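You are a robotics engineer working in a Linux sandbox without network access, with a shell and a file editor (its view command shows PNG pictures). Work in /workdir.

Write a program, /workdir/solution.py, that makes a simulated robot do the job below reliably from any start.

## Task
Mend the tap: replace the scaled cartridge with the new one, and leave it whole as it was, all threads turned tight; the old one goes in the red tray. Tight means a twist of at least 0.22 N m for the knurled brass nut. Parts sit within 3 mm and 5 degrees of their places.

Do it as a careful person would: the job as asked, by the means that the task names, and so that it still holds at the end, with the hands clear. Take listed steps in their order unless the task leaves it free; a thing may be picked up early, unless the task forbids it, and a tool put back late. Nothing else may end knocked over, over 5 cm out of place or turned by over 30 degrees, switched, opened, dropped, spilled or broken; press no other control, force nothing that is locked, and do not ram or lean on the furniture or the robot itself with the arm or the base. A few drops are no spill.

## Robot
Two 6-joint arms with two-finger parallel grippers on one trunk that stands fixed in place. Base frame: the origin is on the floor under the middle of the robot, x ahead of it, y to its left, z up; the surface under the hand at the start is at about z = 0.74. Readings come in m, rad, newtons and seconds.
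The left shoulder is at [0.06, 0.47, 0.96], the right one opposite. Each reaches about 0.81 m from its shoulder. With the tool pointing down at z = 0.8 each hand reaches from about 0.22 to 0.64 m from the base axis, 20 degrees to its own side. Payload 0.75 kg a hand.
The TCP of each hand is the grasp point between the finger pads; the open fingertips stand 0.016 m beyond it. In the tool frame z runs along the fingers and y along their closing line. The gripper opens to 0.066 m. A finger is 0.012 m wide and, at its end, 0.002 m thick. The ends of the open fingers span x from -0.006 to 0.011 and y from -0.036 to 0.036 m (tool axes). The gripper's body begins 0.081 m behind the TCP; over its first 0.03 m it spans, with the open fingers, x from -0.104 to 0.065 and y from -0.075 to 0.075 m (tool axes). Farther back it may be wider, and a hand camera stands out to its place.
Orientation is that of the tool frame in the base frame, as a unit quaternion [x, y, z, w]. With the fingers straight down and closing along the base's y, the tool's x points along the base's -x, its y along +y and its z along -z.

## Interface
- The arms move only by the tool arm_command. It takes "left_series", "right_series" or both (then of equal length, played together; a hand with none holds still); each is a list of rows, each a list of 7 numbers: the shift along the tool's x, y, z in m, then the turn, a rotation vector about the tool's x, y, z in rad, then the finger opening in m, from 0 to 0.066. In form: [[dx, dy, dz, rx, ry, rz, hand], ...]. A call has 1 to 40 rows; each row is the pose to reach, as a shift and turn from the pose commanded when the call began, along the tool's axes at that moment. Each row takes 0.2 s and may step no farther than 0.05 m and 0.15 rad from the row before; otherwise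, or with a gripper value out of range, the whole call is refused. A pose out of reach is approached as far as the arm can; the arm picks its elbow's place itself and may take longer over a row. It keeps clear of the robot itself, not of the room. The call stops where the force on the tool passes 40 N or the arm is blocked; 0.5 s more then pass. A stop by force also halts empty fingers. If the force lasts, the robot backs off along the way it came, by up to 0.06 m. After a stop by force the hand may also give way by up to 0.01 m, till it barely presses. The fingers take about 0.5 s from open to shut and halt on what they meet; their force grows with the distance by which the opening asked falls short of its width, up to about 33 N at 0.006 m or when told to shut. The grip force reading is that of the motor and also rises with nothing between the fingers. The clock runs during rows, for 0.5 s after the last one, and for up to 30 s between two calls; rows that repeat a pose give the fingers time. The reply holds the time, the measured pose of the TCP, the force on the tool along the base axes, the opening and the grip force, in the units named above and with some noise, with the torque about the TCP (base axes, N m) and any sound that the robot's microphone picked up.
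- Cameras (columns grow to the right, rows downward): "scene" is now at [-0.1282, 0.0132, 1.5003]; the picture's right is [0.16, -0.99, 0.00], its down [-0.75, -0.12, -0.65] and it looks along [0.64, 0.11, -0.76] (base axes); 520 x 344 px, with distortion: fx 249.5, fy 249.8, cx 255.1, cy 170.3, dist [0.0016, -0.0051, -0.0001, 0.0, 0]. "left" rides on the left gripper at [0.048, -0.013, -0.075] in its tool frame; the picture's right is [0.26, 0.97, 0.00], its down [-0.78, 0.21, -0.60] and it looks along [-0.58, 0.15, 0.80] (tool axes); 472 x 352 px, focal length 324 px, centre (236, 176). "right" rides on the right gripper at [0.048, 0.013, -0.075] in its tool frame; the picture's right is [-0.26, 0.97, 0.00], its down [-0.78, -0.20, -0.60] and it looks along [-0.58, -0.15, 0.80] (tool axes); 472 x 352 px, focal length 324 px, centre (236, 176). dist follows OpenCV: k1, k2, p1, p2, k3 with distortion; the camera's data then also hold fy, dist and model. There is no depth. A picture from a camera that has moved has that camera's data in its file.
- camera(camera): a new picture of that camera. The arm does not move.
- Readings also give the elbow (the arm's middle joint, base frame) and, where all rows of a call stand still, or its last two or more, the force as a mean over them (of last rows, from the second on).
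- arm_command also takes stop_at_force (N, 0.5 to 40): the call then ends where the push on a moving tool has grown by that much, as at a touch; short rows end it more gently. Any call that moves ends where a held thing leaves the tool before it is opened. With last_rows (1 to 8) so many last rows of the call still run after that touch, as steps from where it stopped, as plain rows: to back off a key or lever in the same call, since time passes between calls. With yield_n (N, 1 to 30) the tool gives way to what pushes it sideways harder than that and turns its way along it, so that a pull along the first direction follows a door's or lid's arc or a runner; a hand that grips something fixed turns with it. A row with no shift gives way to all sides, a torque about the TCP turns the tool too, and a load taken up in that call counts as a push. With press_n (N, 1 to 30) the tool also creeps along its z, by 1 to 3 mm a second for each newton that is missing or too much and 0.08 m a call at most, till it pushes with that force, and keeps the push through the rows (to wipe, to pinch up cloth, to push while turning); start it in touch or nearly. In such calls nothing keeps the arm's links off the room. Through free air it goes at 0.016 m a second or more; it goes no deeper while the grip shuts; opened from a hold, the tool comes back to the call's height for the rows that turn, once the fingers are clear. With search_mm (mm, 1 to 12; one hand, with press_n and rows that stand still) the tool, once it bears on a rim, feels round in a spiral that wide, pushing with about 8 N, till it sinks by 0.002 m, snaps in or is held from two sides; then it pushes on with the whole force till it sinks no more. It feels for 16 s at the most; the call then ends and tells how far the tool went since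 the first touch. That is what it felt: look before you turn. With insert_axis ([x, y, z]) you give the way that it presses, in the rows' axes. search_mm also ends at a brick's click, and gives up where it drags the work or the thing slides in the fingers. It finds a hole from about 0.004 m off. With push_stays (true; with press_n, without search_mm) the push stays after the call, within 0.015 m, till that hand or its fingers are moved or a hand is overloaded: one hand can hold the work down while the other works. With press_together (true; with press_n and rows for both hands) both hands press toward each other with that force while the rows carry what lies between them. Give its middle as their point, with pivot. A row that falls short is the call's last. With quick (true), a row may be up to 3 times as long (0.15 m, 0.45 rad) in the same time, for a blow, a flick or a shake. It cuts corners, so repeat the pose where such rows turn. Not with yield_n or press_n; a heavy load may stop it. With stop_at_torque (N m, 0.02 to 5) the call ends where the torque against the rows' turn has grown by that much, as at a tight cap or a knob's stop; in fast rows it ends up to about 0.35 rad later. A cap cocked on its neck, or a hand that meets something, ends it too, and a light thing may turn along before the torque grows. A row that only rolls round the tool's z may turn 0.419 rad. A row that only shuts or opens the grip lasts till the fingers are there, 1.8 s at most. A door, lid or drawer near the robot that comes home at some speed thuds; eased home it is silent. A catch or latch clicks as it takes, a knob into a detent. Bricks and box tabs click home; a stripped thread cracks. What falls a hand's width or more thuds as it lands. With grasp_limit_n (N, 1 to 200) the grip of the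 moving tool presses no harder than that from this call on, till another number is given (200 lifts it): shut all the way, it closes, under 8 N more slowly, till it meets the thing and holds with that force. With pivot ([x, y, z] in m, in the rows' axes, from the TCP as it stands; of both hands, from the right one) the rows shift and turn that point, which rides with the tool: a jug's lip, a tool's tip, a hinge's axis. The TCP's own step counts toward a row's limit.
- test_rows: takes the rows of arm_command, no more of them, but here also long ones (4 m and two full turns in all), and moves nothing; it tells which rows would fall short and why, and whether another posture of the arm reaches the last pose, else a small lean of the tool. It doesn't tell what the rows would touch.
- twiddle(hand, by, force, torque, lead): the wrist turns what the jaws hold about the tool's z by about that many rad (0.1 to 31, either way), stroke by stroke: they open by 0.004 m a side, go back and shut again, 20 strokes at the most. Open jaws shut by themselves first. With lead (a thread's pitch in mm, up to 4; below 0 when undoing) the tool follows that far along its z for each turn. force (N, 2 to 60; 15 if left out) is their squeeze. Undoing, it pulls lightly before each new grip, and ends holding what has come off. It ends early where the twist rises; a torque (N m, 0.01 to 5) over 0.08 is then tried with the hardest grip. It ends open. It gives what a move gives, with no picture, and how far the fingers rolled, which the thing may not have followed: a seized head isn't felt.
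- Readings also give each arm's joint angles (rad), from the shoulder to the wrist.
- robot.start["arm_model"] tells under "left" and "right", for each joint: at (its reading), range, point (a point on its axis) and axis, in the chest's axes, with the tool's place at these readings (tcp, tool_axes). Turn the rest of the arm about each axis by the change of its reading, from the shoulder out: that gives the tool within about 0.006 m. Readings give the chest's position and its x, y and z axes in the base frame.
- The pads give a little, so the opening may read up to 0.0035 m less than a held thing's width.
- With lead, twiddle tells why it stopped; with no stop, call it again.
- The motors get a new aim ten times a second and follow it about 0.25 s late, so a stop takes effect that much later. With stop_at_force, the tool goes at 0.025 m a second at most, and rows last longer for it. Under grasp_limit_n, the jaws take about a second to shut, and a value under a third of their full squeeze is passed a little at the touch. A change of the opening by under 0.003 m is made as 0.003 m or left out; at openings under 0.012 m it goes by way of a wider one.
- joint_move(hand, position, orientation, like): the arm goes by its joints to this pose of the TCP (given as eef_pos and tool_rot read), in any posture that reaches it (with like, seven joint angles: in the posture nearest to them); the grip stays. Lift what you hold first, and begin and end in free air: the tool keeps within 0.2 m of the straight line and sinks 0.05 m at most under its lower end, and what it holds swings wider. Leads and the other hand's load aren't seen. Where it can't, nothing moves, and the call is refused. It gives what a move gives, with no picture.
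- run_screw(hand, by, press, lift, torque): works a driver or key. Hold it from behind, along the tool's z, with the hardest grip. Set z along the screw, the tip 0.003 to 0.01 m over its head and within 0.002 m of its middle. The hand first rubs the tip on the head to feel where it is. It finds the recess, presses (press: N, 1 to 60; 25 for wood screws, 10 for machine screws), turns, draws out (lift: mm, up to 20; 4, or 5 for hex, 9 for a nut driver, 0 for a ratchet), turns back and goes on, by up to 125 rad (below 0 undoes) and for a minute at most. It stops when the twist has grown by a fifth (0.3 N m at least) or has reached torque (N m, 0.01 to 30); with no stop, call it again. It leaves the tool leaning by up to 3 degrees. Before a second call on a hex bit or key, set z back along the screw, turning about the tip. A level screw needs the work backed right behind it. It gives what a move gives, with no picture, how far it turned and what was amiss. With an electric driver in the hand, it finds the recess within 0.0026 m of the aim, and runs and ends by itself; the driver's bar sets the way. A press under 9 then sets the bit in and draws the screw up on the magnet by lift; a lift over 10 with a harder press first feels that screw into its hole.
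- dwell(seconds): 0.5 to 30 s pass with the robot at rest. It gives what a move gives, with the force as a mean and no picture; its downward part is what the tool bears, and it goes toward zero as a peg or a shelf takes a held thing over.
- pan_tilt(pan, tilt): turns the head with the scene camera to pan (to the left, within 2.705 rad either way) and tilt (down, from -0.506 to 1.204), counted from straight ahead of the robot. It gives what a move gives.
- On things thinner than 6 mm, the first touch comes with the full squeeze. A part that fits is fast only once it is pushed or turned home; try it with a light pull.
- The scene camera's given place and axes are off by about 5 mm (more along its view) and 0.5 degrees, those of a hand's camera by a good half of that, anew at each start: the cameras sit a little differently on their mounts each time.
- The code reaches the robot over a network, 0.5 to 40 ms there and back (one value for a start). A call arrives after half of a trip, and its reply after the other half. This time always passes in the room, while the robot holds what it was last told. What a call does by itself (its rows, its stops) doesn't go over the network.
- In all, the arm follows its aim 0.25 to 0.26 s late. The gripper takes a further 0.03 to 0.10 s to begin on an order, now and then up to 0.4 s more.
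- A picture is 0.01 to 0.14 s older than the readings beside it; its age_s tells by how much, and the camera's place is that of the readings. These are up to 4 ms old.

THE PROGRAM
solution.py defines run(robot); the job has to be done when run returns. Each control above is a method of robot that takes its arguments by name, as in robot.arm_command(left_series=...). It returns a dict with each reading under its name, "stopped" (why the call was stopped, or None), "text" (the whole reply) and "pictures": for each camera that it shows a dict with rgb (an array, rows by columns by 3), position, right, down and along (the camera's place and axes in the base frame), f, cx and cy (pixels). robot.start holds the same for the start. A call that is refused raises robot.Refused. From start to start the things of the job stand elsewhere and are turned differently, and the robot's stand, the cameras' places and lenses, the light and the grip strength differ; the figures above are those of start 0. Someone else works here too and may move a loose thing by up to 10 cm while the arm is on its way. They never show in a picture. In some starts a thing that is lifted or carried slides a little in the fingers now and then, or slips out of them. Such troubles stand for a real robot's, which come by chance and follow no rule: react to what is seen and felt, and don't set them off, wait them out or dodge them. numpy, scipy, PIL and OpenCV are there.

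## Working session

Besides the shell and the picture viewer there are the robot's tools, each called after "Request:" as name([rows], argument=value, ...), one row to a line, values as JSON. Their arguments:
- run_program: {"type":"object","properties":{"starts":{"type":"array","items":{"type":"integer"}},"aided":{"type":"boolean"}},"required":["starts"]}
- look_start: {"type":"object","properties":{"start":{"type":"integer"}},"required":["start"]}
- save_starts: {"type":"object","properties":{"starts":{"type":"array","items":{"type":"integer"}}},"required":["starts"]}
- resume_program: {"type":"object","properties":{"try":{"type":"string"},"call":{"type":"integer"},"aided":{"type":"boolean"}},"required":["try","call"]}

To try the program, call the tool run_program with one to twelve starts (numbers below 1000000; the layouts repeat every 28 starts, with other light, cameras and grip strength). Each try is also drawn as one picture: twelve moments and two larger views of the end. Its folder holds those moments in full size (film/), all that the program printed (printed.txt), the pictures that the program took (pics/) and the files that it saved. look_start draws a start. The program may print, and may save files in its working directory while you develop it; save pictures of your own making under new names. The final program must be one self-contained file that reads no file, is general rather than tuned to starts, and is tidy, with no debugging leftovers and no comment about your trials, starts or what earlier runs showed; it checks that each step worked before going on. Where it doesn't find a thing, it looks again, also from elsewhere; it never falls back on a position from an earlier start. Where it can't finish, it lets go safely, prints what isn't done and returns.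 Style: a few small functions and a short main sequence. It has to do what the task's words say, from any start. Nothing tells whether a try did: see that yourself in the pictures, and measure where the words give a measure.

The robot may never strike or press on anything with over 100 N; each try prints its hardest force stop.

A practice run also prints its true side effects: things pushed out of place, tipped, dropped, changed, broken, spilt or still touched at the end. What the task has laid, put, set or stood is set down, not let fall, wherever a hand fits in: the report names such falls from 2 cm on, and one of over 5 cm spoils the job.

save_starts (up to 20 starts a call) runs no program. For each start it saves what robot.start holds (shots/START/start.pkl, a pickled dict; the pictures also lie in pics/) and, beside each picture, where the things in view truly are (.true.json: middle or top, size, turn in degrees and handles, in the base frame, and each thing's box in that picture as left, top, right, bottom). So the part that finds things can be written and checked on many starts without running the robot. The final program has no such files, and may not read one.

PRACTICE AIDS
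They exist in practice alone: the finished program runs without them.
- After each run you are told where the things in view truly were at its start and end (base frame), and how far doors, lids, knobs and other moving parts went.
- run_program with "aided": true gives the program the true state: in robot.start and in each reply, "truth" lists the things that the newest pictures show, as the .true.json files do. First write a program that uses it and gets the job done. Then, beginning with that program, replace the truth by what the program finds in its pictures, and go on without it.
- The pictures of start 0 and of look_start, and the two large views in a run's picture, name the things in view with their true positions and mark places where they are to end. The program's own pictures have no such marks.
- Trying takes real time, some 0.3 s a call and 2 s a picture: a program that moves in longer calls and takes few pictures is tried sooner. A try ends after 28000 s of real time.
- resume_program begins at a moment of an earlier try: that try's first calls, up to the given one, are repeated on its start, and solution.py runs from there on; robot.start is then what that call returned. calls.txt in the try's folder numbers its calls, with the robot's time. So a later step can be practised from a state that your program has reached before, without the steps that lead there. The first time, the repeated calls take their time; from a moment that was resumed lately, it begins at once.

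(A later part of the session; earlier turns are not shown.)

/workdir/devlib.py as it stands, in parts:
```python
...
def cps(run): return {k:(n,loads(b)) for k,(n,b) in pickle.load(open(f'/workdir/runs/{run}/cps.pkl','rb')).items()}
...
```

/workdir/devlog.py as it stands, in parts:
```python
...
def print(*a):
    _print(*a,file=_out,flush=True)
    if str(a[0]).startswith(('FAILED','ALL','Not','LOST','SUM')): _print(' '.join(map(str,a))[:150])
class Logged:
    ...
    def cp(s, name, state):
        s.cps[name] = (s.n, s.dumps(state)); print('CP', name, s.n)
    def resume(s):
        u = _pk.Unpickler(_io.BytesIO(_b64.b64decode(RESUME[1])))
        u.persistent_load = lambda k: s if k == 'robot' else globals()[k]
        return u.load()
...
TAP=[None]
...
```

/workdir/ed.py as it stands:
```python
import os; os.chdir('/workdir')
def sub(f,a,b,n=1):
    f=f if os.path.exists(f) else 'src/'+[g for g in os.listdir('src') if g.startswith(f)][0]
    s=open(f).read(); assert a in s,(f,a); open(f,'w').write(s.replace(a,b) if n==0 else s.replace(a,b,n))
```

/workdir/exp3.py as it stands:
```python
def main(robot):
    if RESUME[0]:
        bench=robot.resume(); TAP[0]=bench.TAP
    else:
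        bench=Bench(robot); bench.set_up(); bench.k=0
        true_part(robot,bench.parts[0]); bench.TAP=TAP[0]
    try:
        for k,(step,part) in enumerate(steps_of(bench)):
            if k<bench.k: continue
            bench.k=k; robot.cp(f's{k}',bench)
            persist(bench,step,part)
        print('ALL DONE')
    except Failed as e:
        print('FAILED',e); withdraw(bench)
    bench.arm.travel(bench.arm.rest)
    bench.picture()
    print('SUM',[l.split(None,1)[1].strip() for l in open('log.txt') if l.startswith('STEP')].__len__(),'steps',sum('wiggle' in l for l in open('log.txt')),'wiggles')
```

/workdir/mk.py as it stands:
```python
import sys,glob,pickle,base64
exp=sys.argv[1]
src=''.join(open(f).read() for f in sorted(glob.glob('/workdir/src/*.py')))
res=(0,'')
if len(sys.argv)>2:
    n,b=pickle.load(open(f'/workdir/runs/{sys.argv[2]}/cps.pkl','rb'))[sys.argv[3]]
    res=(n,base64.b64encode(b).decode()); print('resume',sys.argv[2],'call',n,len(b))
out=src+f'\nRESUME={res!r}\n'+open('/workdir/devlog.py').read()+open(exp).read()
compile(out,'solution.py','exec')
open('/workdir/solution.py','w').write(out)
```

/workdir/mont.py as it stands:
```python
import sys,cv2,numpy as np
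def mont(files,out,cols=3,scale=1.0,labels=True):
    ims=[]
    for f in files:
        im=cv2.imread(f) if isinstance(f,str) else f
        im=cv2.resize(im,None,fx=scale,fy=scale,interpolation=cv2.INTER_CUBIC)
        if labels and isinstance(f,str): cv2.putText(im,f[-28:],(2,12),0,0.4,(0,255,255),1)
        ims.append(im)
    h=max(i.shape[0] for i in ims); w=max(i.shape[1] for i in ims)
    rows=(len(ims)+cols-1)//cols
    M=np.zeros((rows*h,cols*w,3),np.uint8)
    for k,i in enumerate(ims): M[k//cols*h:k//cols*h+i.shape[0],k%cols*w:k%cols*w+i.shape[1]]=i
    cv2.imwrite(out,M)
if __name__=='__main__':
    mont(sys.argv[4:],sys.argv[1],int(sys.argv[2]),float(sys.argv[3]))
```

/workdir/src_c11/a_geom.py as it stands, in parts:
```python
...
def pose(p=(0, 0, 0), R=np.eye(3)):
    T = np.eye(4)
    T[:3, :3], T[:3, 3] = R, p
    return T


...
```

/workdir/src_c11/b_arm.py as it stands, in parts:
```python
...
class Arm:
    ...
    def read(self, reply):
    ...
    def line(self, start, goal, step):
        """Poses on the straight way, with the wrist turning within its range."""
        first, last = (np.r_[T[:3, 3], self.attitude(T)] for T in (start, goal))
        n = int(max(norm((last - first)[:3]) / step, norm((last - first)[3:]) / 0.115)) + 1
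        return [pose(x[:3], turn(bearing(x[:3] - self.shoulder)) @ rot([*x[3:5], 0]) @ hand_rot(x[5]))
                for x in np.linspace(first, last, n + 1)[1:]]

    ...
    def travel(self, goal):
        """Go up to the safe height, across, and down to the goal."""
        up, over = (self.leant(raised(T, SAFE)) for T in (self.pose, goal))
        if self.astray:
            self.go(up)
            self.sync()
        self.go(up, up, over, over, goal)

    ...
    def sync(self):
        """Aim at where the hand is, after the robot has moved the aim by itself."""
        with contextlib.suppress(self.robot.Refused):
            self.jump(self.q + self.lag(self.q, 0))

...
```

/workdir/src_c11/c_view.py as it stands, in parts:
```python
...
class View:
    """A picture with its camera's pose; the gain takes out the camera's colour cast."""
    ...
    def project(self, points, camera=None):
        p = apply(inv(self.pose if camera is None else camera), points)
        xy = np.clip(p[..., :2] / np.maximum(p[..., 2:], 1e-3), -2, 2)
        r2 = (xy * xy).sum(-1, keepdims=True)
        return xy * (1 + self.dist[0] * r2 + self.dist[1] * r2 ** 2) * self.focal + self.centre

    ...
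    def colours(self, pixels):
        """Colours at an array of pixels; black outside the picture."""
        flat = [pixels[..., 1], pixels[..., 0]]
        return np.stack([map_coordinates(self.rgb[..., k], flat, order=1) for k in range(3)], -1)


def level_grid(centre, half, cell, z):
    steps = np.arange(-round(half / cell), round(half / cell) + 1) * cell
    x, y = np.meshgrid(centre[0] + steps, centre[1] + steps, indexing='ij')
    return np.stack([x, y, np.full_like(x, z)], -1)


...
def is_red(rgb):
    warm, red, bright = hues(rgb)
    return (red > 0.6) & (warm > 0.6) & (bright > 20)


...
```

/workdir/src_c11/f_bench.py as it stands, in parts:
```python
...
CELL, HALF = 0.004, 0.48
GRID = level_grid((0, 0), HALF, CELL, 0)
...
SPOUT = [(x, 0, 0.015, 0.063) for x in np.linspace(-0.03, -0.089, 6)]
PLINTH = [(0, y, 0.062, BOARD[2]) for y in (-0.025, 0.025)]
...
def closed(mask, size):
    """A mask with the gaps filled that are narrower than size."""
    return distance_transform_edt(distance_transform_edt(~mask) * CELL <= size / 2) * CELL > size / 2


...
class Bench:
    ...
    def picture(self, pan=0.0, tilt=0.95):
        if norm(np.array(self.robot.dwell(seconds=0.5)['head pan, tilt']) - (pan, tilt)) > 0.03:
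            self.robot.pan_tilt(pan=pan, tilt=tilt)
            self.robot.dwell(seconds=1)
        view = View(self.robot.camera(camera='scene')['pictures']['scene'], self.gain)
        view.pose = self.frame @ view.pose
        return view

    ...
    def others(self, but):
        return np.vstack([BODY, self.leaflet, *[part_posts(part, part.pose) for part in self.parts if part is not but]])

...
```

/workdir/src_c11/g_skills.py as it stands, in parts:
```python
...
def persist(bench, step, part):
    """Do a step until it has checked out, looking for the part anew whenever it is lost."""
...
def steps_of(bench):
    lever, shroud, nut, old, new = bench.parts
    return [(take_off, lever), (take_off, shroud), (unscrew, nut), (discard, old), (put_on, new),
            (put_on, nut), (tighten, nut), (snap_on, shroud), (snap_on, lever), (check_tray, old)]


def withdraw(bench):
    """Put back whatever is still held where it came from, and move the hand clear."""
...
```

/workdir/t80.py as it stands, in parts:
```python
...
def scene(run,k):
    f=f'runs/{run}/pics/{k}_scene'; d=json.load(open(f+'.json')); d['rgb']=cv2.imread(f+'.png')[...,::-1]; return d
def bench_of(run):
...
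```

View /workdir/v/a.png

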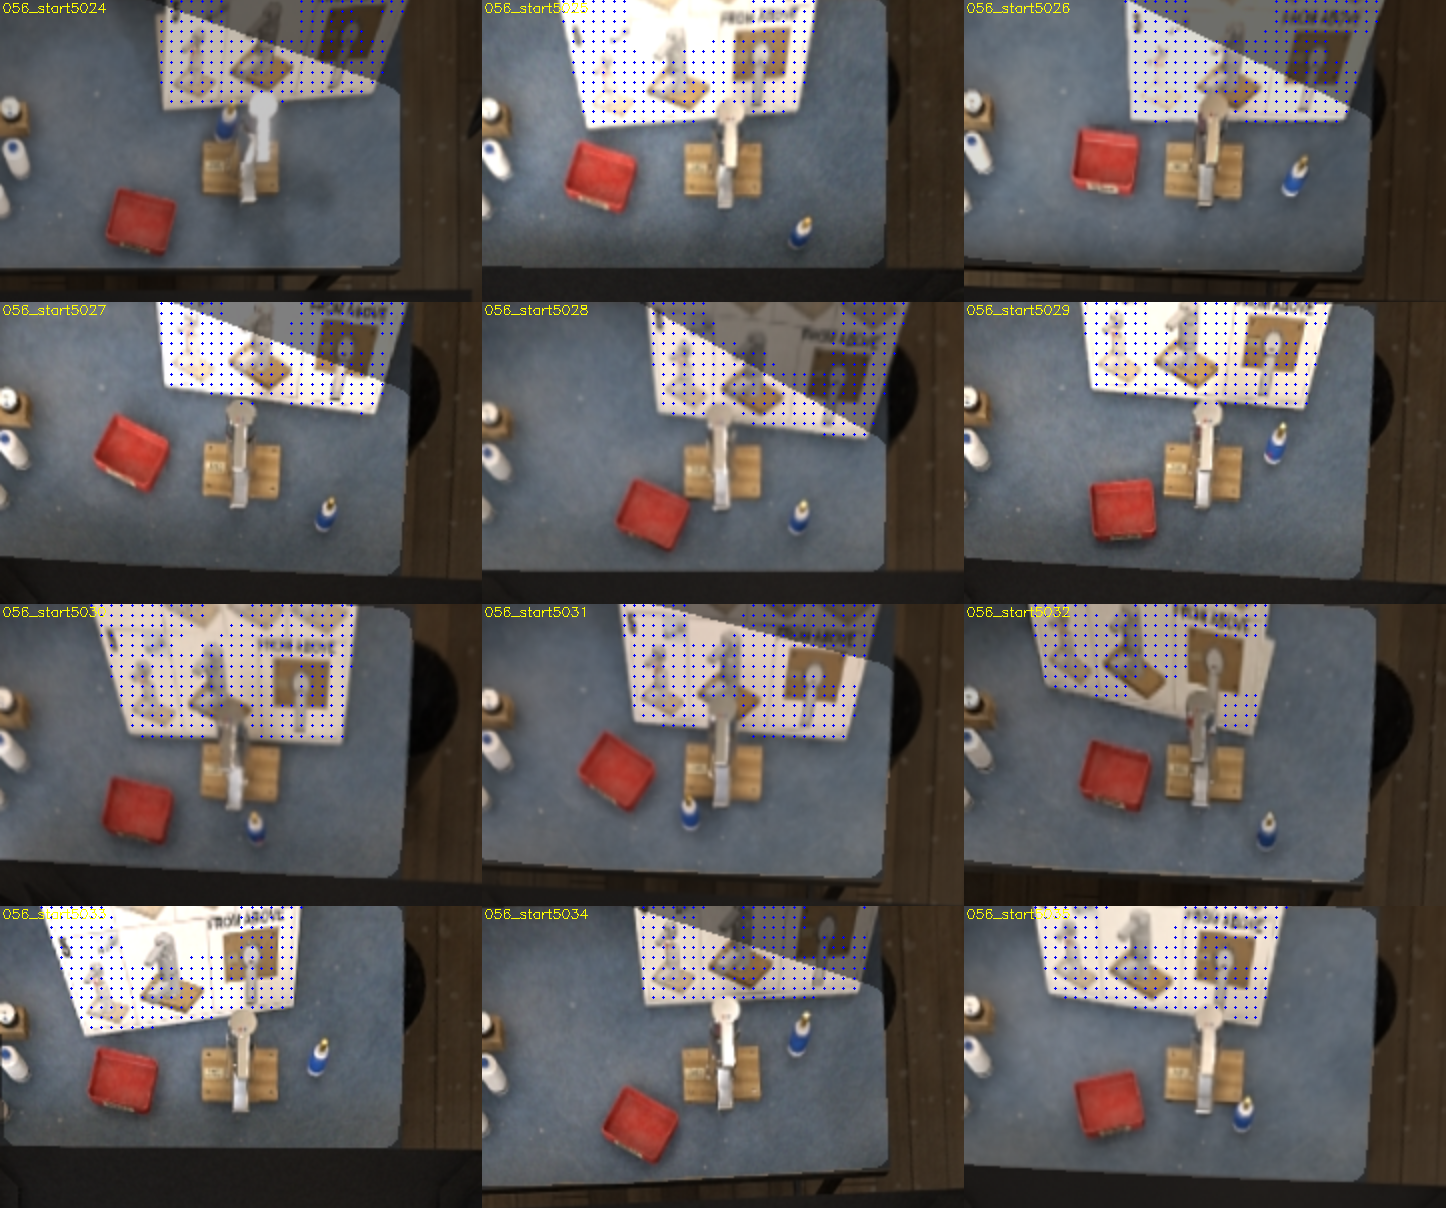

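```bash
cd /workdir && cat > p26.py <<'EOF'
from ed import sub
sub('f_','''GRID = level_grid((0, 0), HALF, CELL, 0)
''','''GRID = level_grid((0, 0), HALF, CELL, 0)
ASIDE = np.abs(GRID[..., 1]) > 0.37                                               # where other people's things stand
''')
sub('f_','''self.table & (np.abs(GRID[..., 1]) < 0.37))''','''self.table & ~ASIDE)''')
sub('f_','''"""Take the mat's extent and the leaflet from a picture with no arm in the way."""''',
 '''"""Take the mat's extent, the leaflet and other things on the mat from a picture with no arm in the way."""''')
sub('f_','''outline, 1) > 0
''','''outline, 1) > 0
        taken = ~closed(mat | is_red(rgb), 0.02) | (np.abs(GRID[..., 1]) > HALF - 0.02)
        cluttered = GRID[::4, ::4][(taken & self.table & ASIDE)[::4, ::4]]
        self.clutter = np.c_[cluttered[:, :2], np.tile([0.015, 0.09], (len(cluttered), 1))]
''')
sub('f_','''np.vstack([SPOUT + PLINTH + tray, self.others(but)])''','''np.vstack([SPOUT + PLINTH + tray, self.clutter, self.others(but)])''')
EOF
python3 p26.py && python3 t80.py 056 && cat > t81.py <<'EOF'
from t80 import *
for r in sorted(os.listdir('runs')):
    if r[:3] in ('042','045','046','052','054','055','056'):
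        try: b,v=bench_of(r)
        except Exception as e: print(r,'ERR',repr(e)); continue
        c=b.clutter; print(r[4:],len(c),c[:,1].min().round(3),c[:,0].min().round(2),c[:,0].max().round(2),end=' | ')
EOF
python3 t81.py; python3 mk.py exp3.py
```

```text
042_start3012 ERR FileNotFoundError(2, 'No such file or directory')
042_start3013 ERR FileNotFoundError(2, 'No such file or directory')
042_start3014 ERR FileNotFoundError(2, 'No such file or directory')
042_start3015 ERR FileNotFoundError(2, 'No such file or directory')
042_start3016 ERR FileNotFoundError(2, 'No such file or directory')
042_start3017 ERR FileNotFoundError(2, 'No such file or directory')
042_start3018 ERR FileNotFoundError(2, 'No such file or directory')
042_start3019 ERR FileNotFoundError(2, 'No such file or directory')
042_start3020 ERR FileNotFoundError(2, 'No such file or directory')
042_start3021 ERR FileNotFoundError(2, 'No such file or directory')
042_start3022 ERR FileNotFoundError(2, 'No such file or directory')
042_start3023 ERR FileNotFoundError(2, 'No such file or directory')
045_start3028 ERR FileNotFoundError(2, 'No such file or directory')
045_start3029 ERR FileNotFoundError(2, 'No such file or directory')
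045_start3030 ERR FileNotFoundError(2, 'No such file or directory')
045_start3031 ERR FileNotFoundError(2, 'No such file or directory')
045_start3032 ERR FileNotFoundError(2, 'No such file or directory')
045_start3033 ERR FileNotFoundError(2, 'No such file or directory')
045_start3034 ERR FileNotFoundError(2, 'No such file or directory')
045_start3035 ERR FileNotFoundError(2, 'No such file or directory')
045_start3036 ERR FileNotFoundError(2, 'No such file or directory')
045_start3037 ERR FileNotFoundError(2, 'No such file or directory')
045_start3038 ERR FileNotFoundError(2, 'No such file or directory')
045_start3039 ERR FileNotFoundError(2, 'No such file or directory')
046_start3036 ERR FileNotFoundError(2, 'No such file or directory')
046_start3040 ERR FileNotFoundError(2, 'No such file or directory')
046_start3041 ERR FileNotFoundError(2, 'No such file or directory')
046_start3042 ERR FileNotFoundError(2, 'No such file or directory')
046_start3043 ERR FileNotFoundError(2, 'No such file or directory')
046_start3044 ERR FileNotFoundError(2, 'No such file or directory')
046_start3045 ERR FileNotFoundError(2, 'No such file or directory')
046_start3046 ERR FileNotFoundError(2, 'No such file or directory')
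046_start3047 ERR FileNotFoundError(2, 'No such file or directory')
046_start3048 ERR FileNotFoundError(2, 'No such file or directory')
046_start3049 ERR FileNotFoundError(2, 'No such file or directory')
046_start3054 ERR FileNotFoundError(2, 'No such file or directory')
052_start3055 ERR FileNotFoundError(2, 'No such file or directory')
052_start3056 ERR FileNotFoundError(2, 'No such file or directory')
052_start3057 ERR FileNotFoundError(2, 'No such file or directory')
052_start3058 ERR FileNotFoundError(2, 'No such file or directory')
052_start3059 ERR FileNotFoundError(2, 'No such file or directory')
052_start3060 ERR FileNotFoundError(2, 'No such file or directory')
052_start3061 ERR FileNotFoundError(2, 'No such file or directory')
052_start3062 ERR FileNotFoundError(2, 'No such file or directory')
052_start3063 ERR FileNotFoundError(2, 'No such file or directory')
052_start3064 ERR FileNotFoundError(2, 'No such file or directory')
052_start3065 ERR FileNotFoundError(2, 'No such file or directory')
052_start3066 ERR FileNotFoundError(2, 'No such file or directory')
start5000 91 0.384 -0.19 0.34 | start5001 87 0.4 -0.19 0.34 | start5002 97 0.384 -0.19 0.35 | start5003 85 0.384 -0.21 0.34 | start5004 90 0.384 -0.18 0.35 | start5005 87 0.384 -0.13 0.37 | start5006 84 0.432 -0.21 0.34 | start5007 87 0.416 -0.18 0.35 | start5008 87 0.384 -0.13 0.35 | start5009 92 0.384 -0.18 0.35 | start5010 90 0.416 -0.16 0.35 | start5011 83 0.432 -0.21 0.34 | start5012 89 0.384 -0.19 0.34 | start5013 84 0.432 -0.19 0.34 | start5014 94 0.416 -0.18 0.37 | start5015 87 0.432 -0.19 0.34 | start5016 94 0.384 -0.16 0.35 | start5017 89 0.384 -0.21 0.32 | start5018 65 0.4 -0.13 0.35 | start5019 85 0.432 -0.19 0.34 | start5020 91 0.416 -0.18 0.35 | start5021 93 0.416 -0.16 0.37 | start5022 86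 0.432 -0.21 0.34 | start5023 84 0.432 -0.18 0.35 | start5024 86 0.432 -0.19 0.34 | start5025 84 0.4 -0.19 0.34 | start5026 89 0.416 -0.18 0.35 | start5027 90 0.416 -0.16 0.37 | start5028 88 0.4 -0.19 0.34 | start5029 84 0.384 -0.18 0.37 | start5030 88 0.416 -0.16 0.37 | start5031 92 0.384 -0.18 0.37 | start5032 91 0.416 -0.16 0.37 | start5033 69 0.384 -0.13 0.35 | start5034 83 0.432 -0.21 0.34 | start5035 91 0.384 -0.18 0.37 | 
```

View /workdir/v/a.png

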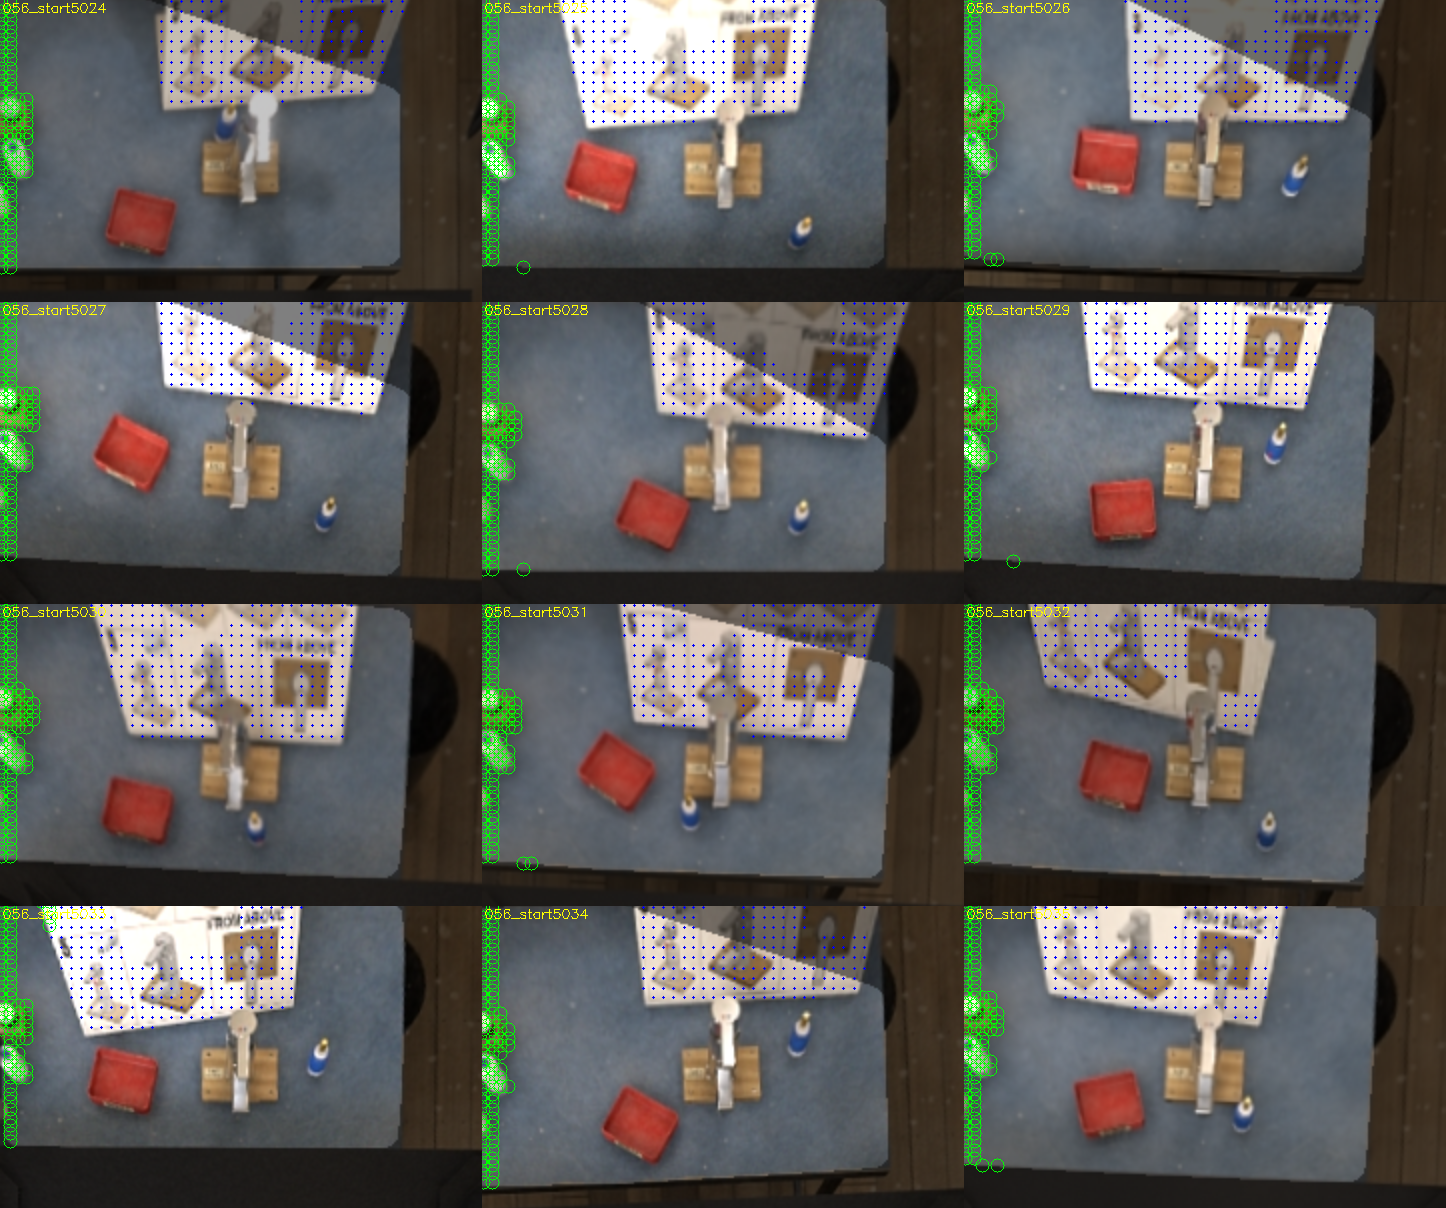

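Request:
run_program(starts=[5030,5031])

```text
start 5030: the program ran to its end; ended at 737 s after 521 calls; force stops 0; side effects: none; picture: runs/057_start5030/film.png
truly, at the start (base frame, m): new cartridge middle [0.29, 0.09, 0.774], turned -71.0 degrees; chrome shroud middle [0.412, 0.13, 0.831], turned -90.0 degrees; tap lever middle [0.378, 0.13, 0.866], turned -90.0 degrees; red tray top [0.321, 0.324, 0.744], turned -100.0 degrees; red tray middle [0.321, 0.324, 0.752], turned -100.0 degrees; valve head middle [0.417, 0.57, 0.767], turned -90.0 degrees; valve head middle [0.337, 0.61, 0.767], turned -90.0 degrees; leaflet middle [0.579, 0.143, 0.873], turned -90.0 degrees; thermometer middle [0.507, 0.58, 0.76], turned -90.0 degrees; valve head middle [0.417, 0.65, 0.767], turned -90.0 degrees; air vent middle [0.507, 0.65, 0.783], turned -90.0 degrees; drilled block middle [0.507, 0.615, 0.751], turned -90.0 degrees
truly, at the end (base frame, m): chrome shroud middle [0.412, 0.13, 0.831], turned -92.0 degrees; tap lever middle [0.378, 0.13, 0.866], turned -91.0 degrees; scaled cartridge middle [0.32, 0.325, 0.778], turned -119.0 degrees; red tray top [0.321, 0.324, 0.744], turned -100.0 degrees; red tray middle [0.321, 0.324, 0.752], turned -100.0 degrees; valve head middle [0.337, 0.61, 0.767], turned -90.0 degrees; valve head middle [0.417, 0.57, 0.767], turned -90.0 degrees; valve head middle [0.417, 0.65, 0.767], turned -90.0 degrees; thermometer middle [0.507, 0.58, 0.76], turned -90.0 degrees; air vent middle [0.507, 0.65, 0.783], turned -90.0 degrees; drilled block middle [0.507, 0.615, 0.751], turned -90.0 degrees
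ALL DONE
SUM 10 steps 0 wiggles

start 5031: the program ran to its end; ended at 802 s after 609 calls; force stops 0; side effects: none; picture: runs/057_start5031/film.png
truly, at the start (base frame, m): new cartridge middle [0.367, 0.091, 0.774], turned 117.0 degrees; chrome shroud middle [0.462, 0.03, 0.831], turned -90.0 degrees; tap lever middle [0.428, 0.03, 0.866], turned -90.0 degrees; red tray top [0.446, 0.237, 0.744], turned -121.0 degrees; red tray middle [0.446, 0.237, 0.752], turned -121.0 degrees; valve head middle [0.467, 0.47, 0.767], turned -90.0 degrees; valve head middle [0.387, 0.51, 0.767], turned -90.0 degrees; leaflet middle [0.645, -0.004, 0.873], turned -92.0 degrees; thermometer middle [0.557, 0.48, 0.76], turned -90.0 degrees; valve head middle [0.467, 0.55, 0.767], turned -90.0 degrees; air vent middle [0.557, 0.55, 0.783], turned -90.0 degrees; drilled block middle [0.557, 0.515, 0.751], turned -90.0 degrees
truly, at the end (base frame, m): chrome shroud middle [0.462, 0.03, 0.831], turned -92.0 degrees; tap lever middle [0.428, 0.029, 0.866], turned -89.0 degrees; scaled cartridge middle [0.444, 0.235, 0.778], turned -121.0 degrees; red tray top [0.446, 0.237, 0.744], turned -121.0 degrees; valve head middle [0.387, 0.51, 0.767], turned -90.0 degrees; valve head middle [0.467, 0.47, 0.767], turned -90.0 degrees; valve head middle [0.467, 0.55, 0.767], turned -90.0 degrees; red tray middle [0.446, 0.237, 0.752], turned -121.0 degrees; air vent middle [0.557, 0.55, 0.783], turned -90.0 degrees; thermometer middle [0.557, 0.48, 0.76], turned -90.0 degrees; drilled block middle [0.557, 0.515, 0.751], turned -90.0 degrees
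LOST t402.4 p[-151.4  -37.9   70. ] tilt[ 8.2 -1.4] yaw-9.5 F[ 2.2 -1.6  3.5] M[0.27 0.18 0.02] w64.8 ff0.2
ALL DONE
SUM 12 steps 0 wiggles
```

```bash
cd /workdir && sed -n '/STEP unscrew/,/STEP discard/p' runs/057_start5031/log.txt | grep -E "^(shut|pull|back|break|stroke|STEP)" | cut -c1-190 | head -50; grep -n -B12 -A3 LOST runs/057_start5031/log.txt | cut -c1-200 | head -40
cat > exp10.py <<'EOF'
def main(robot):
    bench=robot.resume(); TAP[0]=bench.TAP
    for a in bench.arms:
        a.part=None; a.read(robot.start); a.aim=a.q; a.grip=a.width; a.sync()
    old=bench.parts[3]; old.known=False; old.pose=pose(bench.arm.pose[:3,3])
    try:
        for k,(step,part) in enumerate(steps_of(bench)[:4]):
            if k<3: continue
            bench.k=k; robot.cp(f's{k}',bench)
            persist(bench,step,part)
        print('ALL DONE')
    except Failed as e:
        print('FAILED',e); withdraw(bench)
    bench.arm.travel(bench.arm.rest)
    bench.picture()
EOF
python3 mk.py exp10.py 057_start5030 s3; python3 - <<'EOF'
from devlib import *
n,b=cps('057_start5030')['s3']
for p in b.parts: print(p.name,p.pose[:3,3],p.known)
EOF
ls runs/057_start5030/pics | grep scene.png | tr '\n' ' '
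```

```text
STEP unscrew nut
shut t135.7 p[  3.1  -1.1 101.2] tilt[ 1.6 -1.4] yaw163.3 F[-16.4  18.6  -0.1] M[-0.49 -0.17 -0.03] w45.6 ff33.1
pull t136.6 p[  2.9  -0.9 102.8] tilt[ 1.5 -1.2] yaw163.3 F[-19.6  20.8 -15.2] M[-0.31 -0.29 -0.02] w45.6 ff32.6 err[-0.2  0.2  1.6] [0.1 0.1 0. ]
back t137.5 p[  3.3  -1.1 102.7] tilt[ 1.6 -1.2] yaw163.3 F[ 7.6 -9.1 -0.1] M[0.28 0.13 0.08] w45.6 ff32.7 err[0.2 0.  1.5] [ 0.1 -0.  -0. ]
break t139.4 p[  3.5  -0.1 102.7] tilt[ 1.7 -1.1] yaw179.8 F[ 1.8 -1.3  0. ] M[ 0.29 -0.16 -0.07] w45.6 ff32.5
stroke t145.1 p[  0.4  -2.5 103.9] tilt[ 1.4 -1.4] yaw100.6 F[ 4.5 -7.6 -0.4] M[ 0.3   0.1  -0.07] w45.6 ff32.7
shut t154.4 p[ 1.6 -0.1 95.3] tilt[ 1.2 -1.4] yaw163.3 F[-7.1  8.7 -0.5] M[-0.16 -0.22  0.05] w45.6 ff33.1
pull t155.3 p[ 1.1 -0.1 96.2] tilt[ 1.1 -1.2] yaw163.3 F[-19.   20.7 -18.2] M[-0.21 -0.28  0.03] w45.6 ff32.6 err[-0.5 -0.   0.9] [0.2 0.1 0. ]
back t156.2 p[ 1.6 -0.3 96.1] tilt[ 1.2 -1.2] yaw163.3 F[ 16.6 -19.2  -1.1] M[0.23 0.34 0.06] w45.6 ff32.9 err[-0.1 -0.2  0.8] [0.2 0.  0. ]
break t158.1 p[ 1.6  0.2 96. ] tilt[ 1.2 -1.1] yaw179.6 F[-1.9  1.  -0.8] M[ 0.3  -0.23 -0.08] w45.6 ff33.0
stroke t163.8 p[ 0.5 -0.8 97.9] tilt[ 1.2 -1.4] yaw100.6 F[ 5.1 -7.1 -2. ] M[ 0.09 -0.16 -0.03] w45.6 ff33.1
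shut t176.1 p[ 1.9 -0.1 96.1] tilt[ 1.5 -1.5] yaw163.5 F[ 15.8 -19.    4.1] M[0.52 0.18 0.01] w45.8 ff32.4
pull t177.0 p[ 1.3  0.1 96.4] tilt[ 1.4 -1.4] yaw163.4 F[-14.9  15.8 -19.5] M[-0.27 -0.32  0.03] w45.8 ff33.2 err[-0.6  0.2  0.3] [ 0.1  0.1 -0.1]
back t177.9 p[ 1.4  0.  96.4] tilt[ 1.4 -1.4] yaw163.4 F[  3.8  -6.1 -11.8] M[0.28 0.22 0.03] w45.8 ff33.0 err[-0.5  0.1  0.3] [ 0.1  0.1 -0.1]
break t179.8 p[ 2.   0.2 96.3] tilt[ 1.6 -1.3] yaw-179.8 F[ 13.7 -14.4  -0.4] M[ 0.27 -0.17 -0.09] w45.8 ff33.0
stroke t185.5 p[ 0.6 -0.9 98.3] tilt[ 1.4 -1.4] yaw100.9 F[ 3.3 -6.  -3.2] M[ 0.14 -0.08 -0.02] w45.6 ff32.8
shut t195.8 p[ 1.4  0.1 97.3] tilt[ 1.  -1.2] yaw163.5 F[-9.5  9.5 -1.2] M[-0.21 -0.03 -0.05] w46.1 ff32.9
pull t196.7 p[ 1.   0.1 98.5] tilt[ 1.  -1.1] yaw163.4 F[-19.4  20.5 -15.1] M[-0.27 -0.37  0.01] w46.1 ff33.1 err[-0.5 -0.   1.2] [ 0.1  0.  -0. ]
back t197.6 p[ 1.4 -0.1 98.4] tilt[ 1.  -1.1] yaw163.4 F[ 18.5 -21.1   0.7] M[0.39 0.28 0.05] w45.9 ff33.0 err[-0.1 -0.2  1.1] [ 0.1 -0.1 -0. ]
break t199.5 p[ 1.5  0.3 98.5] tilt[ 1.  -1.1] yaw179.7 F[-5.7  3.6  0.2] M[ 0.29 -0.26 -0.07] w45.8 ff32.5
stroke t205.2 p[  0.9  -0.5 101. ] tilt[ 0.8 -1.3] yaw100.7 F[ 12.9 -16.    0.2] M[ 0.35  0.4  -0.02] w45.6 ff31.8
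shut t215.7 p[  4.8  -1.1 106.7] tilt[ 1.8 -1.6] yaw163.5 F[ 13.1 -12.5   7.6] M[ 0.49  0.17 -0.02] w45.4 ff32.7
shut t223.4 p[  1.9   0.  100. ] tilt[ 1.4 -1.5] yaw163.3 F[-11.   12.7   0.1] M[-0.34 -0.16  0.01] w45.9 ff33.3
pull t227.1 p[  2.7  -0.5 116.7] tilt[ 1.6 -1.6] yaw163.3 F[ 10.2 -10.5  -3. ] M[ 0.07  0.16 -0.01] w45.9 ff33.1 err[ 0.8 -0.5 16.7] [-0.1 -0.2  0. ]
back t228.8 p[  2.2  -0.3 100.1] tilt[ 1.6 -1.6] yaw163.3 F[ 1.9 -2.2  5.4] M[ 0.18  0.2  -0.03] w45.8 ff33.2 err[ 0.3 -0.3  0.1] [-0.1 -0.2 -0. ]
shut t250.5 p[ -2.6  -0.2 103.7] tilt[11.4 -0.1] yaw-0.1 F[-9.5 12.6 -0.2] M[-0.29 -0.1  -0.04] w46.2 ff32.8
STEP discard old cartridge
177-  slide -10 trim[-0.7  1.9] t385.2 p[ -1.1  -0.1 127.3] tilt[11.7  0.2] yaw1.2 F[-2.4  1.6  9.3] M[0.22 0.34 0.08] w7.8 ff33.2 err[ 0.  -0.  -1.5] [-0.  -0.1  0.1]
178-  slide -13 trim[-0.9  2. ] t386.1 p[ -0.7  -0.3 127.2] tilt[11.8  0.2] yaw1.2 F[ 0.9 -2.7 15.7] M[0.28 0.41 0.05] w7.8 ff32.9 err[ 0.4 -0.2 -1.6] [-0.  -0.2  0. ]
179-  slide -5 trim[-0.2  0. ] t387.0 p[ -0.7  -0.1 127.2] tilt[11.6  0. ] yaw1.1 F[-12.3  15.5   4.8] M[-0.13 -0.22 -0.02] w7.8 ff32.3 err[ 0.4 -0.1 -1.6] [-0.2 -0.  -0.1]
180-  slide -8 trim[-0.4  0.1] t387.9 p[ -0.6  -0.2 127.2] tilt[11.6  0. ] yaw1.1 F[-4.4  5.1  8.3] M[0.29 0.36 0.02] w7.8 ff33.4 err[ 0.5 -0.1 -1.5] [-0.2 -0.  -0.1]
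181-  slide -11 trim[-0.7  0.3] t388.8 p[ -0.5  -0.4 127.3] tilt[12.  -0.1] yaw0.9 F[ 5.4 -6.8 19.1] M[0.42 0.5  0.02] w7.8 ff32.8 err[ 0.6 -0.4 -1.5] [-0.3 -0.4 -0.2]
182-  slide -14 trim[-1.   0.4] t389.7 p[ -0.5  -0.4 127.3] tilt[12.1 -0. ] yaw1.0 F[-12.   15.7  10.2] M[ 0.03  0.17 -0.16] w7.8 ff32.9 err[ 0.6 -0.3 -1.5] [-0.2 -0.4 -0.1]
183-  slide -17 trim[-1.4  0.7] t390.6 p[ -0.3  -0.6 127.3] tilt[12.   0.1] yaw1.1 F[-15.2  20.5  13.5] M[-0.11 -0.01 -0.17] w7.8 ff32.7 err[ 0.8 -0.5 -1.5] [-0.1 -0.4 -0.1]
184-  slide -20 trim[-1.9  1. ] t391.6 p[ -0.2  -0.6 127.2] tilt[12.1  0.1] yaw1.1 F[ 3.1 -3.5 22.1] M[ 0.48  0.46 -0.07] w7.8 ff32.8 err[ 0.9 -0.6 -1.6] [-0.1 -0.5 -0. ]
185-   SEEN see new cartridge 0.90 p[ 0.1 -0.1 60.2] yaw4.4 tilt[ 0.2 -0.2] moved[ 0.1 -0.1  0.2] call 295
186-CP s5 296
187-STEP put_on nut
188-   SEEN see nut 0.04 p[-143.3  -39.     0.5] yaw13.0 tilt[-0.2 -0.2] moved[-0. -0. -0.] call 299
189:LOST t402.4 p[-151.4  -37.9   70. ] tilt[ 8.2 -1.4] yaw-9.5 F[ 2.2 -1.6  3.5] M[0.27 0.18 0.02] w64.8 ff0.2
190-CP lost299 299
191-STEP put_on nut
192-   SEEN scan True nut 0.96 p[-145.8   61.8    2.5] yaw13.0 tilt[-0.  0.] moved[ -2.5 100.7   2.1] call 306
resume 057_start5030 call 198 595512
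lever [-0.0956 -0.1203 -0.0003] True
shroud [-0.1438  0.049  -0.0002] True
nut [0.0361 0.2758 0.0005] True
old cartridge [0.   0.   0.06] True
new cartridge [-0.1323 -0.0411  0.    ] False
000_scene.png 007_scene.png 009_scene.png 050_scene.png 092_scene.png 211_scene.png 232_scene.png 255_scene.png 276_scene.png 278_scene.png 564_scene.png 566_scene.png 569_scene.png 
```

```bash
cd /workdir && cat > t82.py <<'EOF'
from t80 import *
n,b=cps('057_start5030')['s3']
v=View(scene('056_start5030','251'),b.gain); v.pose=b.frame@v.pose
G=level_grid((0,0.15),0.35,0.001,0.02)
im=v.colours(v.project(G))[...,::-1].clip(0,255).astype(np.uint8)[::-1,::-1].copy()
for k in range(0,701,50):
    cv2.line(im,(k,0),(k,700),(0,255,0),1); cv2.putText(im,f'{0.5-k/1000:.2f}',(k+1,10),0,0.35,(0,255,255))
    cv2.line(im,(0,k),(700,k),(0,255,0),1); cv2.putText(im,f'{0.35-k/1000:.2f}',(1,k+10),0,0.35,(0,255,255))
cv2.imwrite('v/a.png',im)
EOF
python3 t82.py
```

```text
(no output)
```

View /workdir/v/a.png

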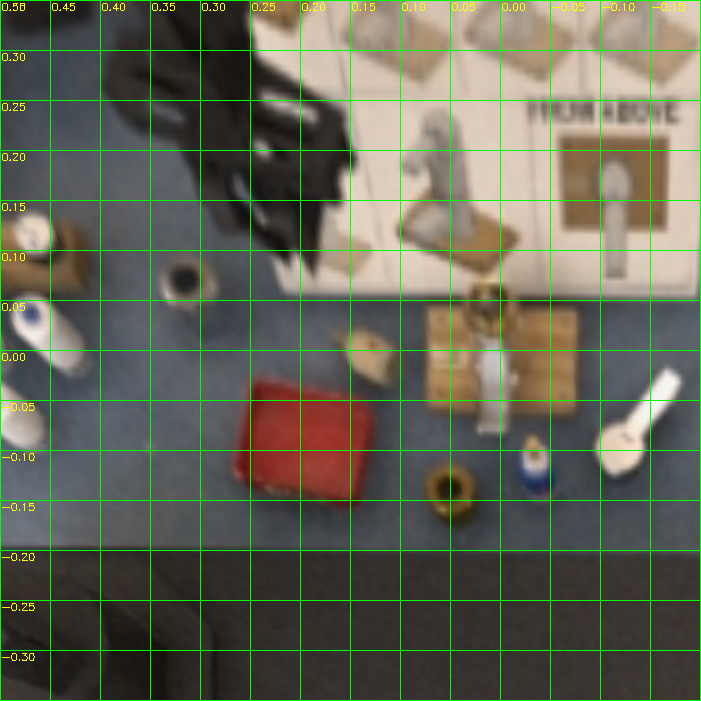

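```bash
cd /workdir && python3 - <<'EOF'
from ed import sub
sub('exp10.py',"    old=bench.parts[3];","    bench.parts[1].pose=pose([0.05,0.3,0]); bench.parts[2].pose=pose([-0.144,0.049,0])\n    old=bench.parts[3];")
EOF
python3 mk.py exp10.py 057_start5030 s3
```

```text
resume 057_start5030 call 198 595512
```

Request:
resume_program(try="056_start5030", call=217)

```text
start 5030: the program ran to its end; ended at 705 s after 198 calls; force stops 0; side effects: none; picture: runs/058_start5030/film.png
truly, at the start (base frame, m): new cartridge middle [0.29, 0.09, 0.774], turned -71.0 degrees; chrome shroud middle [0.412, 0.13, 0.831], turned -90.0 degrees; tap lever middle [0.378, 0.13, 0.866], turned -90.0 degrees; red tray top [0.321, 0.324, 0.744], turned -100.0 degrees; red tray middle [0.321, 0.324, 0.752], turned -100.0 degrees; valve head middle [0.417, 0.57, 0.767], turned -90.0 degrees; valve head middle [0.337, 0.61, 0.767], turned -90.0 degrees; leaflet middle [0.579, 0.143, 0.873], turned -90.0 degrees; thermometer middle [0.507, 0.58, 0.76], turned -90.0 degrees; valve head middle [0.417, 0.65, 0.767], turned -90.0 degrees; air vent middle [0.507, 0.65, 0.783], turned -90.0 degrees; drilled block middle [0.507, 0.615, 0.751], turned -90.0 degrees
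truly, at the end (base frame, m): new cartridge middle [0.29, 0.09, 0.774], turned -71.0 degrees; knurled brass nut middle [0.269, 0.177, 0.756], turned -72.0 degrees; chrome shroud middle [0.46, 0.43, 0.761], turned 25.0 degrees; tap lever middle [0.342, -0.01, 0.752], turned 54.0 degrees; scaled cartridge middle [0.318, 0.327, 0.778], turned -119.0 degrees; red tray top [0.32, 0.325, 0.744], turned -101.0 degrees; red tray middle [0.32, 0.325, 0.752], turned -101.0 degrees; valve head middle [0.337, 0.61, 0.767], turned -90.0 degrees; valve head middle [0.417, 0.57, 0.767], turned -90.0 degrees; valve head middle [0.417, 0.65, 0.767], turned -90.0 degrees; thermometer middle [0.507, 0.58, 0.76], turned -90.0 degrees; air vent middle [0.507, 0.65, 0.783], turned -90.0 degrees; drilled block middle [0.507, 0.615, 0.751], turned -90.0 degrees
truly, parts that move: element tester range dial turns from 0 (shut) to 150 (open) degrees: 0 at the start, 0 to 0 on the way, 0 at the end
LOST t437.9 p[-59.3 392.8 195.2] tilt[0.7 2.7] yaw85.2 F[-0.1  0.  -7.2] M[ 0.15 -0.24 -0.01] w52.5 ff0.1
LOST t571.5 p[ -98.9 -198.1  198.3] tilt[ 28.4 -21. ] yaw143.0 F[ 0.   0.7 -7.1] M[-0.16 -0.09 -0.12] w52.5 ff0.0
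ALL DONE
```

View /workdir/runs/058_start5030/film.png

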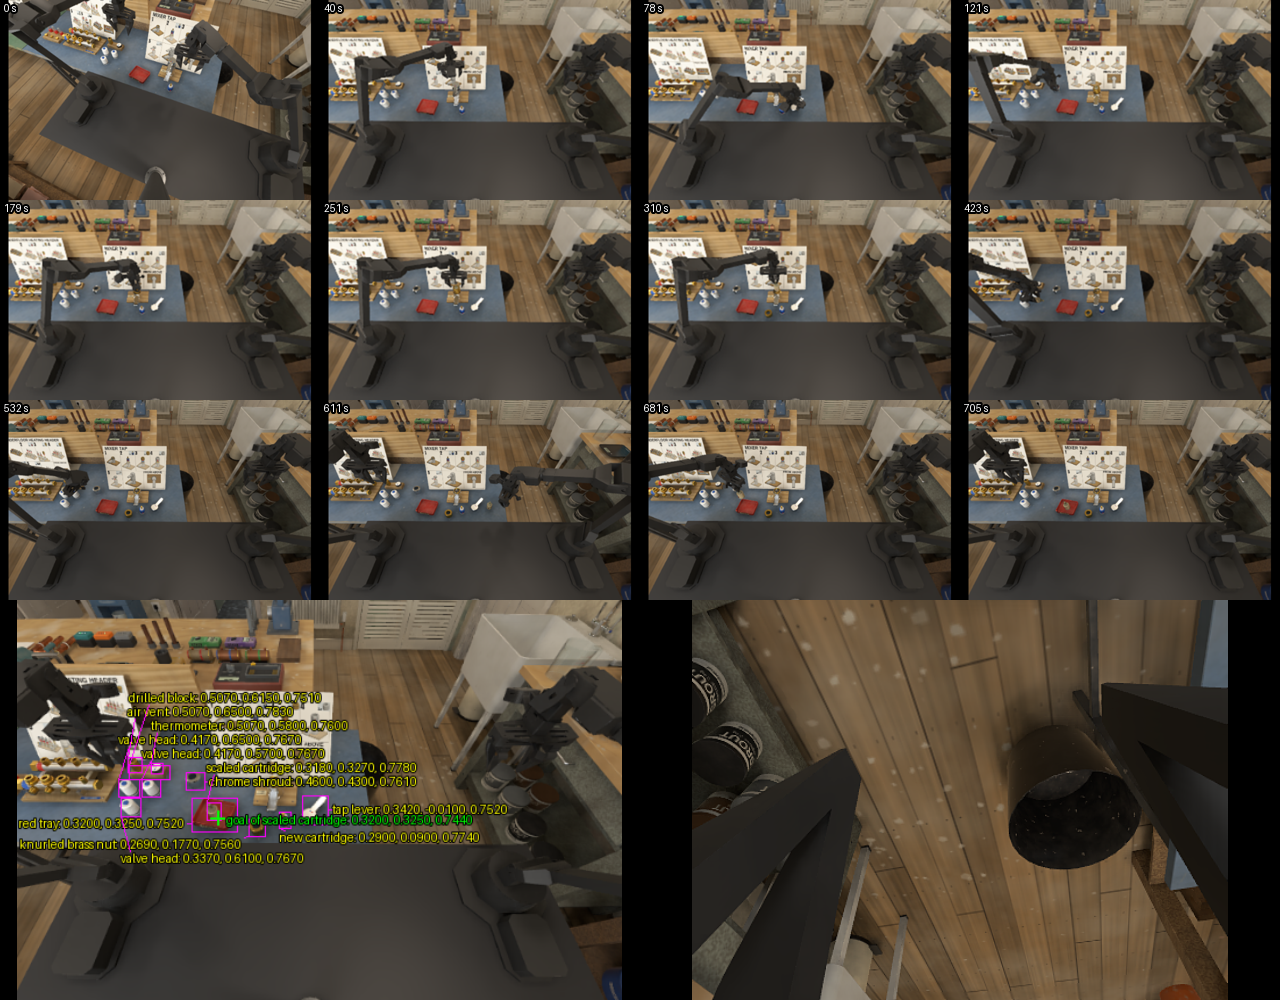

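```bash
cd /workdir && grep -v "slide" runs/058_start5030/log.txt | cut -c1-170 | grep -v "^ \[" | head -60
```

```text
CP s3 200
STEP discard old cartridge
   SEEN scan True old cartridge 0.72 p[-17.9 107.2  17.3] yaw84.2 tilt[24.1 52. ] moved[  39.7  -14.8 -181.2] call 205
   SEEN scan True old cartridge 0.81 p[-16.7 106.2  16.1] yaw150.1 tilt[25.5 51.3] moved[  40.9  -15.8 -182.4] call 207
   SEEN scan True old cartridge 0.74 p[-15.8 107.2  17.7] yaw162.0 tilt[25.2 51.5] moved[  41.8  -14.7 -180.8] call 210
   SEEN scan True old cartridge 0.76 p[-16.8 106.7  15.7] yaw150.8 tilt[25.9 51.1] moved[  40.8  -15.2 -182.8] call 212
   SEEN scan True old cartridge 0.60 p[-17.9 108.1  18. ] yaw-109.9 tilt[25.9 51.1] moved[  39.7  -13.9 -180.5] call 214
agreed 0.8087632516032018 [[-0.0453 -0.8938  0.4461 -0.0167]
   SEEN see old cartridge 0.68 p[-16.1 107.2  17. ] yaw166.2 tilt[25.5 51.3] moved[0.6 0.9 1.2] call 219
   SEEN see old cartridge 0.73 p[-15.7 106.6  15.8] yaw136.0 tilt[25.2 51.5] moved[ 0.4 -0.6 -1.3] call 224
shut t394.9 p[ -5.1 128.   24.8] tilt[ 0. -1.] yaw-116.2 F[-4.7  3.6 -0.2] M[-0.2  -0.08  0.03] w33.5 ff32.9
   SEEN hand [0.69, 0.69, 0.69] old cartridge 0.69 p[-55.8 419.2 188.2] yaw-7.5 tilt[ -4.2 -57.1] moved[-0.3 -0.5 -0.3] call 234
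   SEEN see old cartridge 0.71 p[-63.5 418.9  15.4] yaw-34.4 tilt[ -4.1 -57.1] moved[-5.2 -0.3 -0.5] call 248
LOST t437.9 p[-59.3 392.8 195.2] tilt[0.7 2.7] yaw85.2 F[-0.1  0.  -7.2] M[ 0.15 -0.24 -0.01] w52.5 ff0.1
CP lost249 249
STEP discard old cartridge
   SEEN scan True old cartridge 0.66 p[-64.6 418.7  16.2] yaw-4.2 tilt[ -4.2 -57.1] moved[-1.1 -0.2  0.8] call 256
   SEEN scan True old cartridge 0.59 p[-62.1 418.4  17.7] yaw-4.8 tilt[ -5.  -57.1] moved[ 1.3 -0.5  2.3] call 258
   SEEN scan True old cartridge 0.80 p[-63.  419.1  16.4] yaw-6.2 tilt[ -4.8 -57.1] moved[0.4 0.2 1. ] call 261
   SEEN scan True old cartridge 0.68 p[-63.6 418.1  17. ] yaw-4.3 tilt[ -4.7 -57.1] moved[-0.1 -0.8  1.6] call 263
   SEEN scan True old cartridge 0.78 p[-64.8 419.5  18.1] yaw-6.5 tilt[ -5.  -57.1] moved[-1.3  0.6  2.7] call 265
agreed 0.7981433507323744 [[ 0.3572  0.9302 -0.085  -0.063 ]
   SEEN see old cartridge 0.64 p[-62.2 425.2  13.6] yaw-8.0 tilt[ -6.7 -56.9] moved[ 0.8  6.  -2.7] call 270
   SEEN see old cartridge 0.73 p[-62.4 423.   15.2] yaw-5.5 tilt[ -6.4 -56.9] moved[-0.2 -2.2  1.5] call 275
shut t525.5 p[-64.2 393.4  18.9] tilt[ 5.  45.1] yaw83.6 F[-4.9  1.7  2. ] M[ 0.04  0.01 -0.04] w33.5 ff33.5
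   SEEN hand [0.78, 0.79, 0.8] old cartridge 0.78 p[ -84.8 -215.2  167.2] yaw-19.6 tilt[-0.3  0.4] moved[-0.1 -0.2  2.6] call 289
   SEEN see old cartridge 0.81 p[ -83.5 -218.8   -2.1] yaw-17.8 tilt[-0.5  0.1] moved[-0.5  0.2 -0.1] call 303
LOST t571.5 p[ -98.9 -198.1  198.3] tilt[ 28.4 -21. ] yaw143.0 F[ 0.   0.7 -7.1] M[-0.16 -0.09 -0.12] w52.5 ff0.0
CP lost304 304
STEP discard old cartridge
calib right 4 80.25 0.1133145982779631 [ 0.   -0.07 -0.3  -2.44  0.2   1.24] [-0.004  -0.0001  0.0042] [0.4208 0.1229 0.7482]
   SEEN scan True old cartridge 0.71 p[ -85.7 -220.7   -1.9] yaw-18.3 tilt[-0.2 -0.4] moved[-2.2 -1.9  0.2] call 321
   SEEN see old cartridge 0.74 p[ -83.9 -218.3   -2.7] yaw-22.3 tilt[-0.6 -0.4] moved[ 1.8  2.3 -0.8] call 327
   SEEN see old cartridge 0.67 p[ -83.6 -218.4   -2.3] yaw-20.3 tilt[-0.6 -0.2] moved[ 0.3 -0.1  0.4] call 332
shut t629.8 p[ -86.9 -218.    65.6] tilt[18.1 -7.3] yaw-22.3 F[-2.8  8.8 -0.3] M[-0.24  0.02  0.  ] w7.8 ff33.2
   SEEN hand [0.57, 0.58, 0.57] old cartridge 0.57 p[178.6 325.1 126.5] yaw0.4 tilt[ 1.5 -0.7] moved[-1.2  0.6  1. ] call 341
   SEEN see old cartridge 0.78 p[183.  324.3  -1. ] yaw-0.0 tilt[-0.7  0.3] moved[ 0.6 -0.1 -0.3] call 356
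STEP discard old cartridge
   SEEN see old cartridge 0.71 p[183.  323.9  -0.3] yaw1.2 tilt[-0.4  0.3] moved[ 0.  -0.4  0.7] call 361
   SEEN see old cartridge 0.73 p[183.1 324.1  -0.3] yaw-0.1 tilt[-0.2  0.2] moved[0.1 0.2 0. ] call 366
shut t671.0 p[182.6 324.8  68.2] tilt[ 0.  -0.1] yaw1.4 F[-10.6  -0.1   0.6] M[-0.02 -0.24  0.03] w7.8 ff32.6
   SEEN hand [0.58, 0.57, 0.56] old cartridge 0.58 p[-91.3 195.4 125.4] yaw-30.4 tilt[ 0.4 -0.2] moved[ 0.1 -0.1 -2.2] call 376
   SEEN see old cartridge 0.73 p[-92.8 196.1   3.6] yaw-27.0 tilt[-0.5  0.2] moved[-0.4  0.2  1. ] call 390
ALL DONE
```

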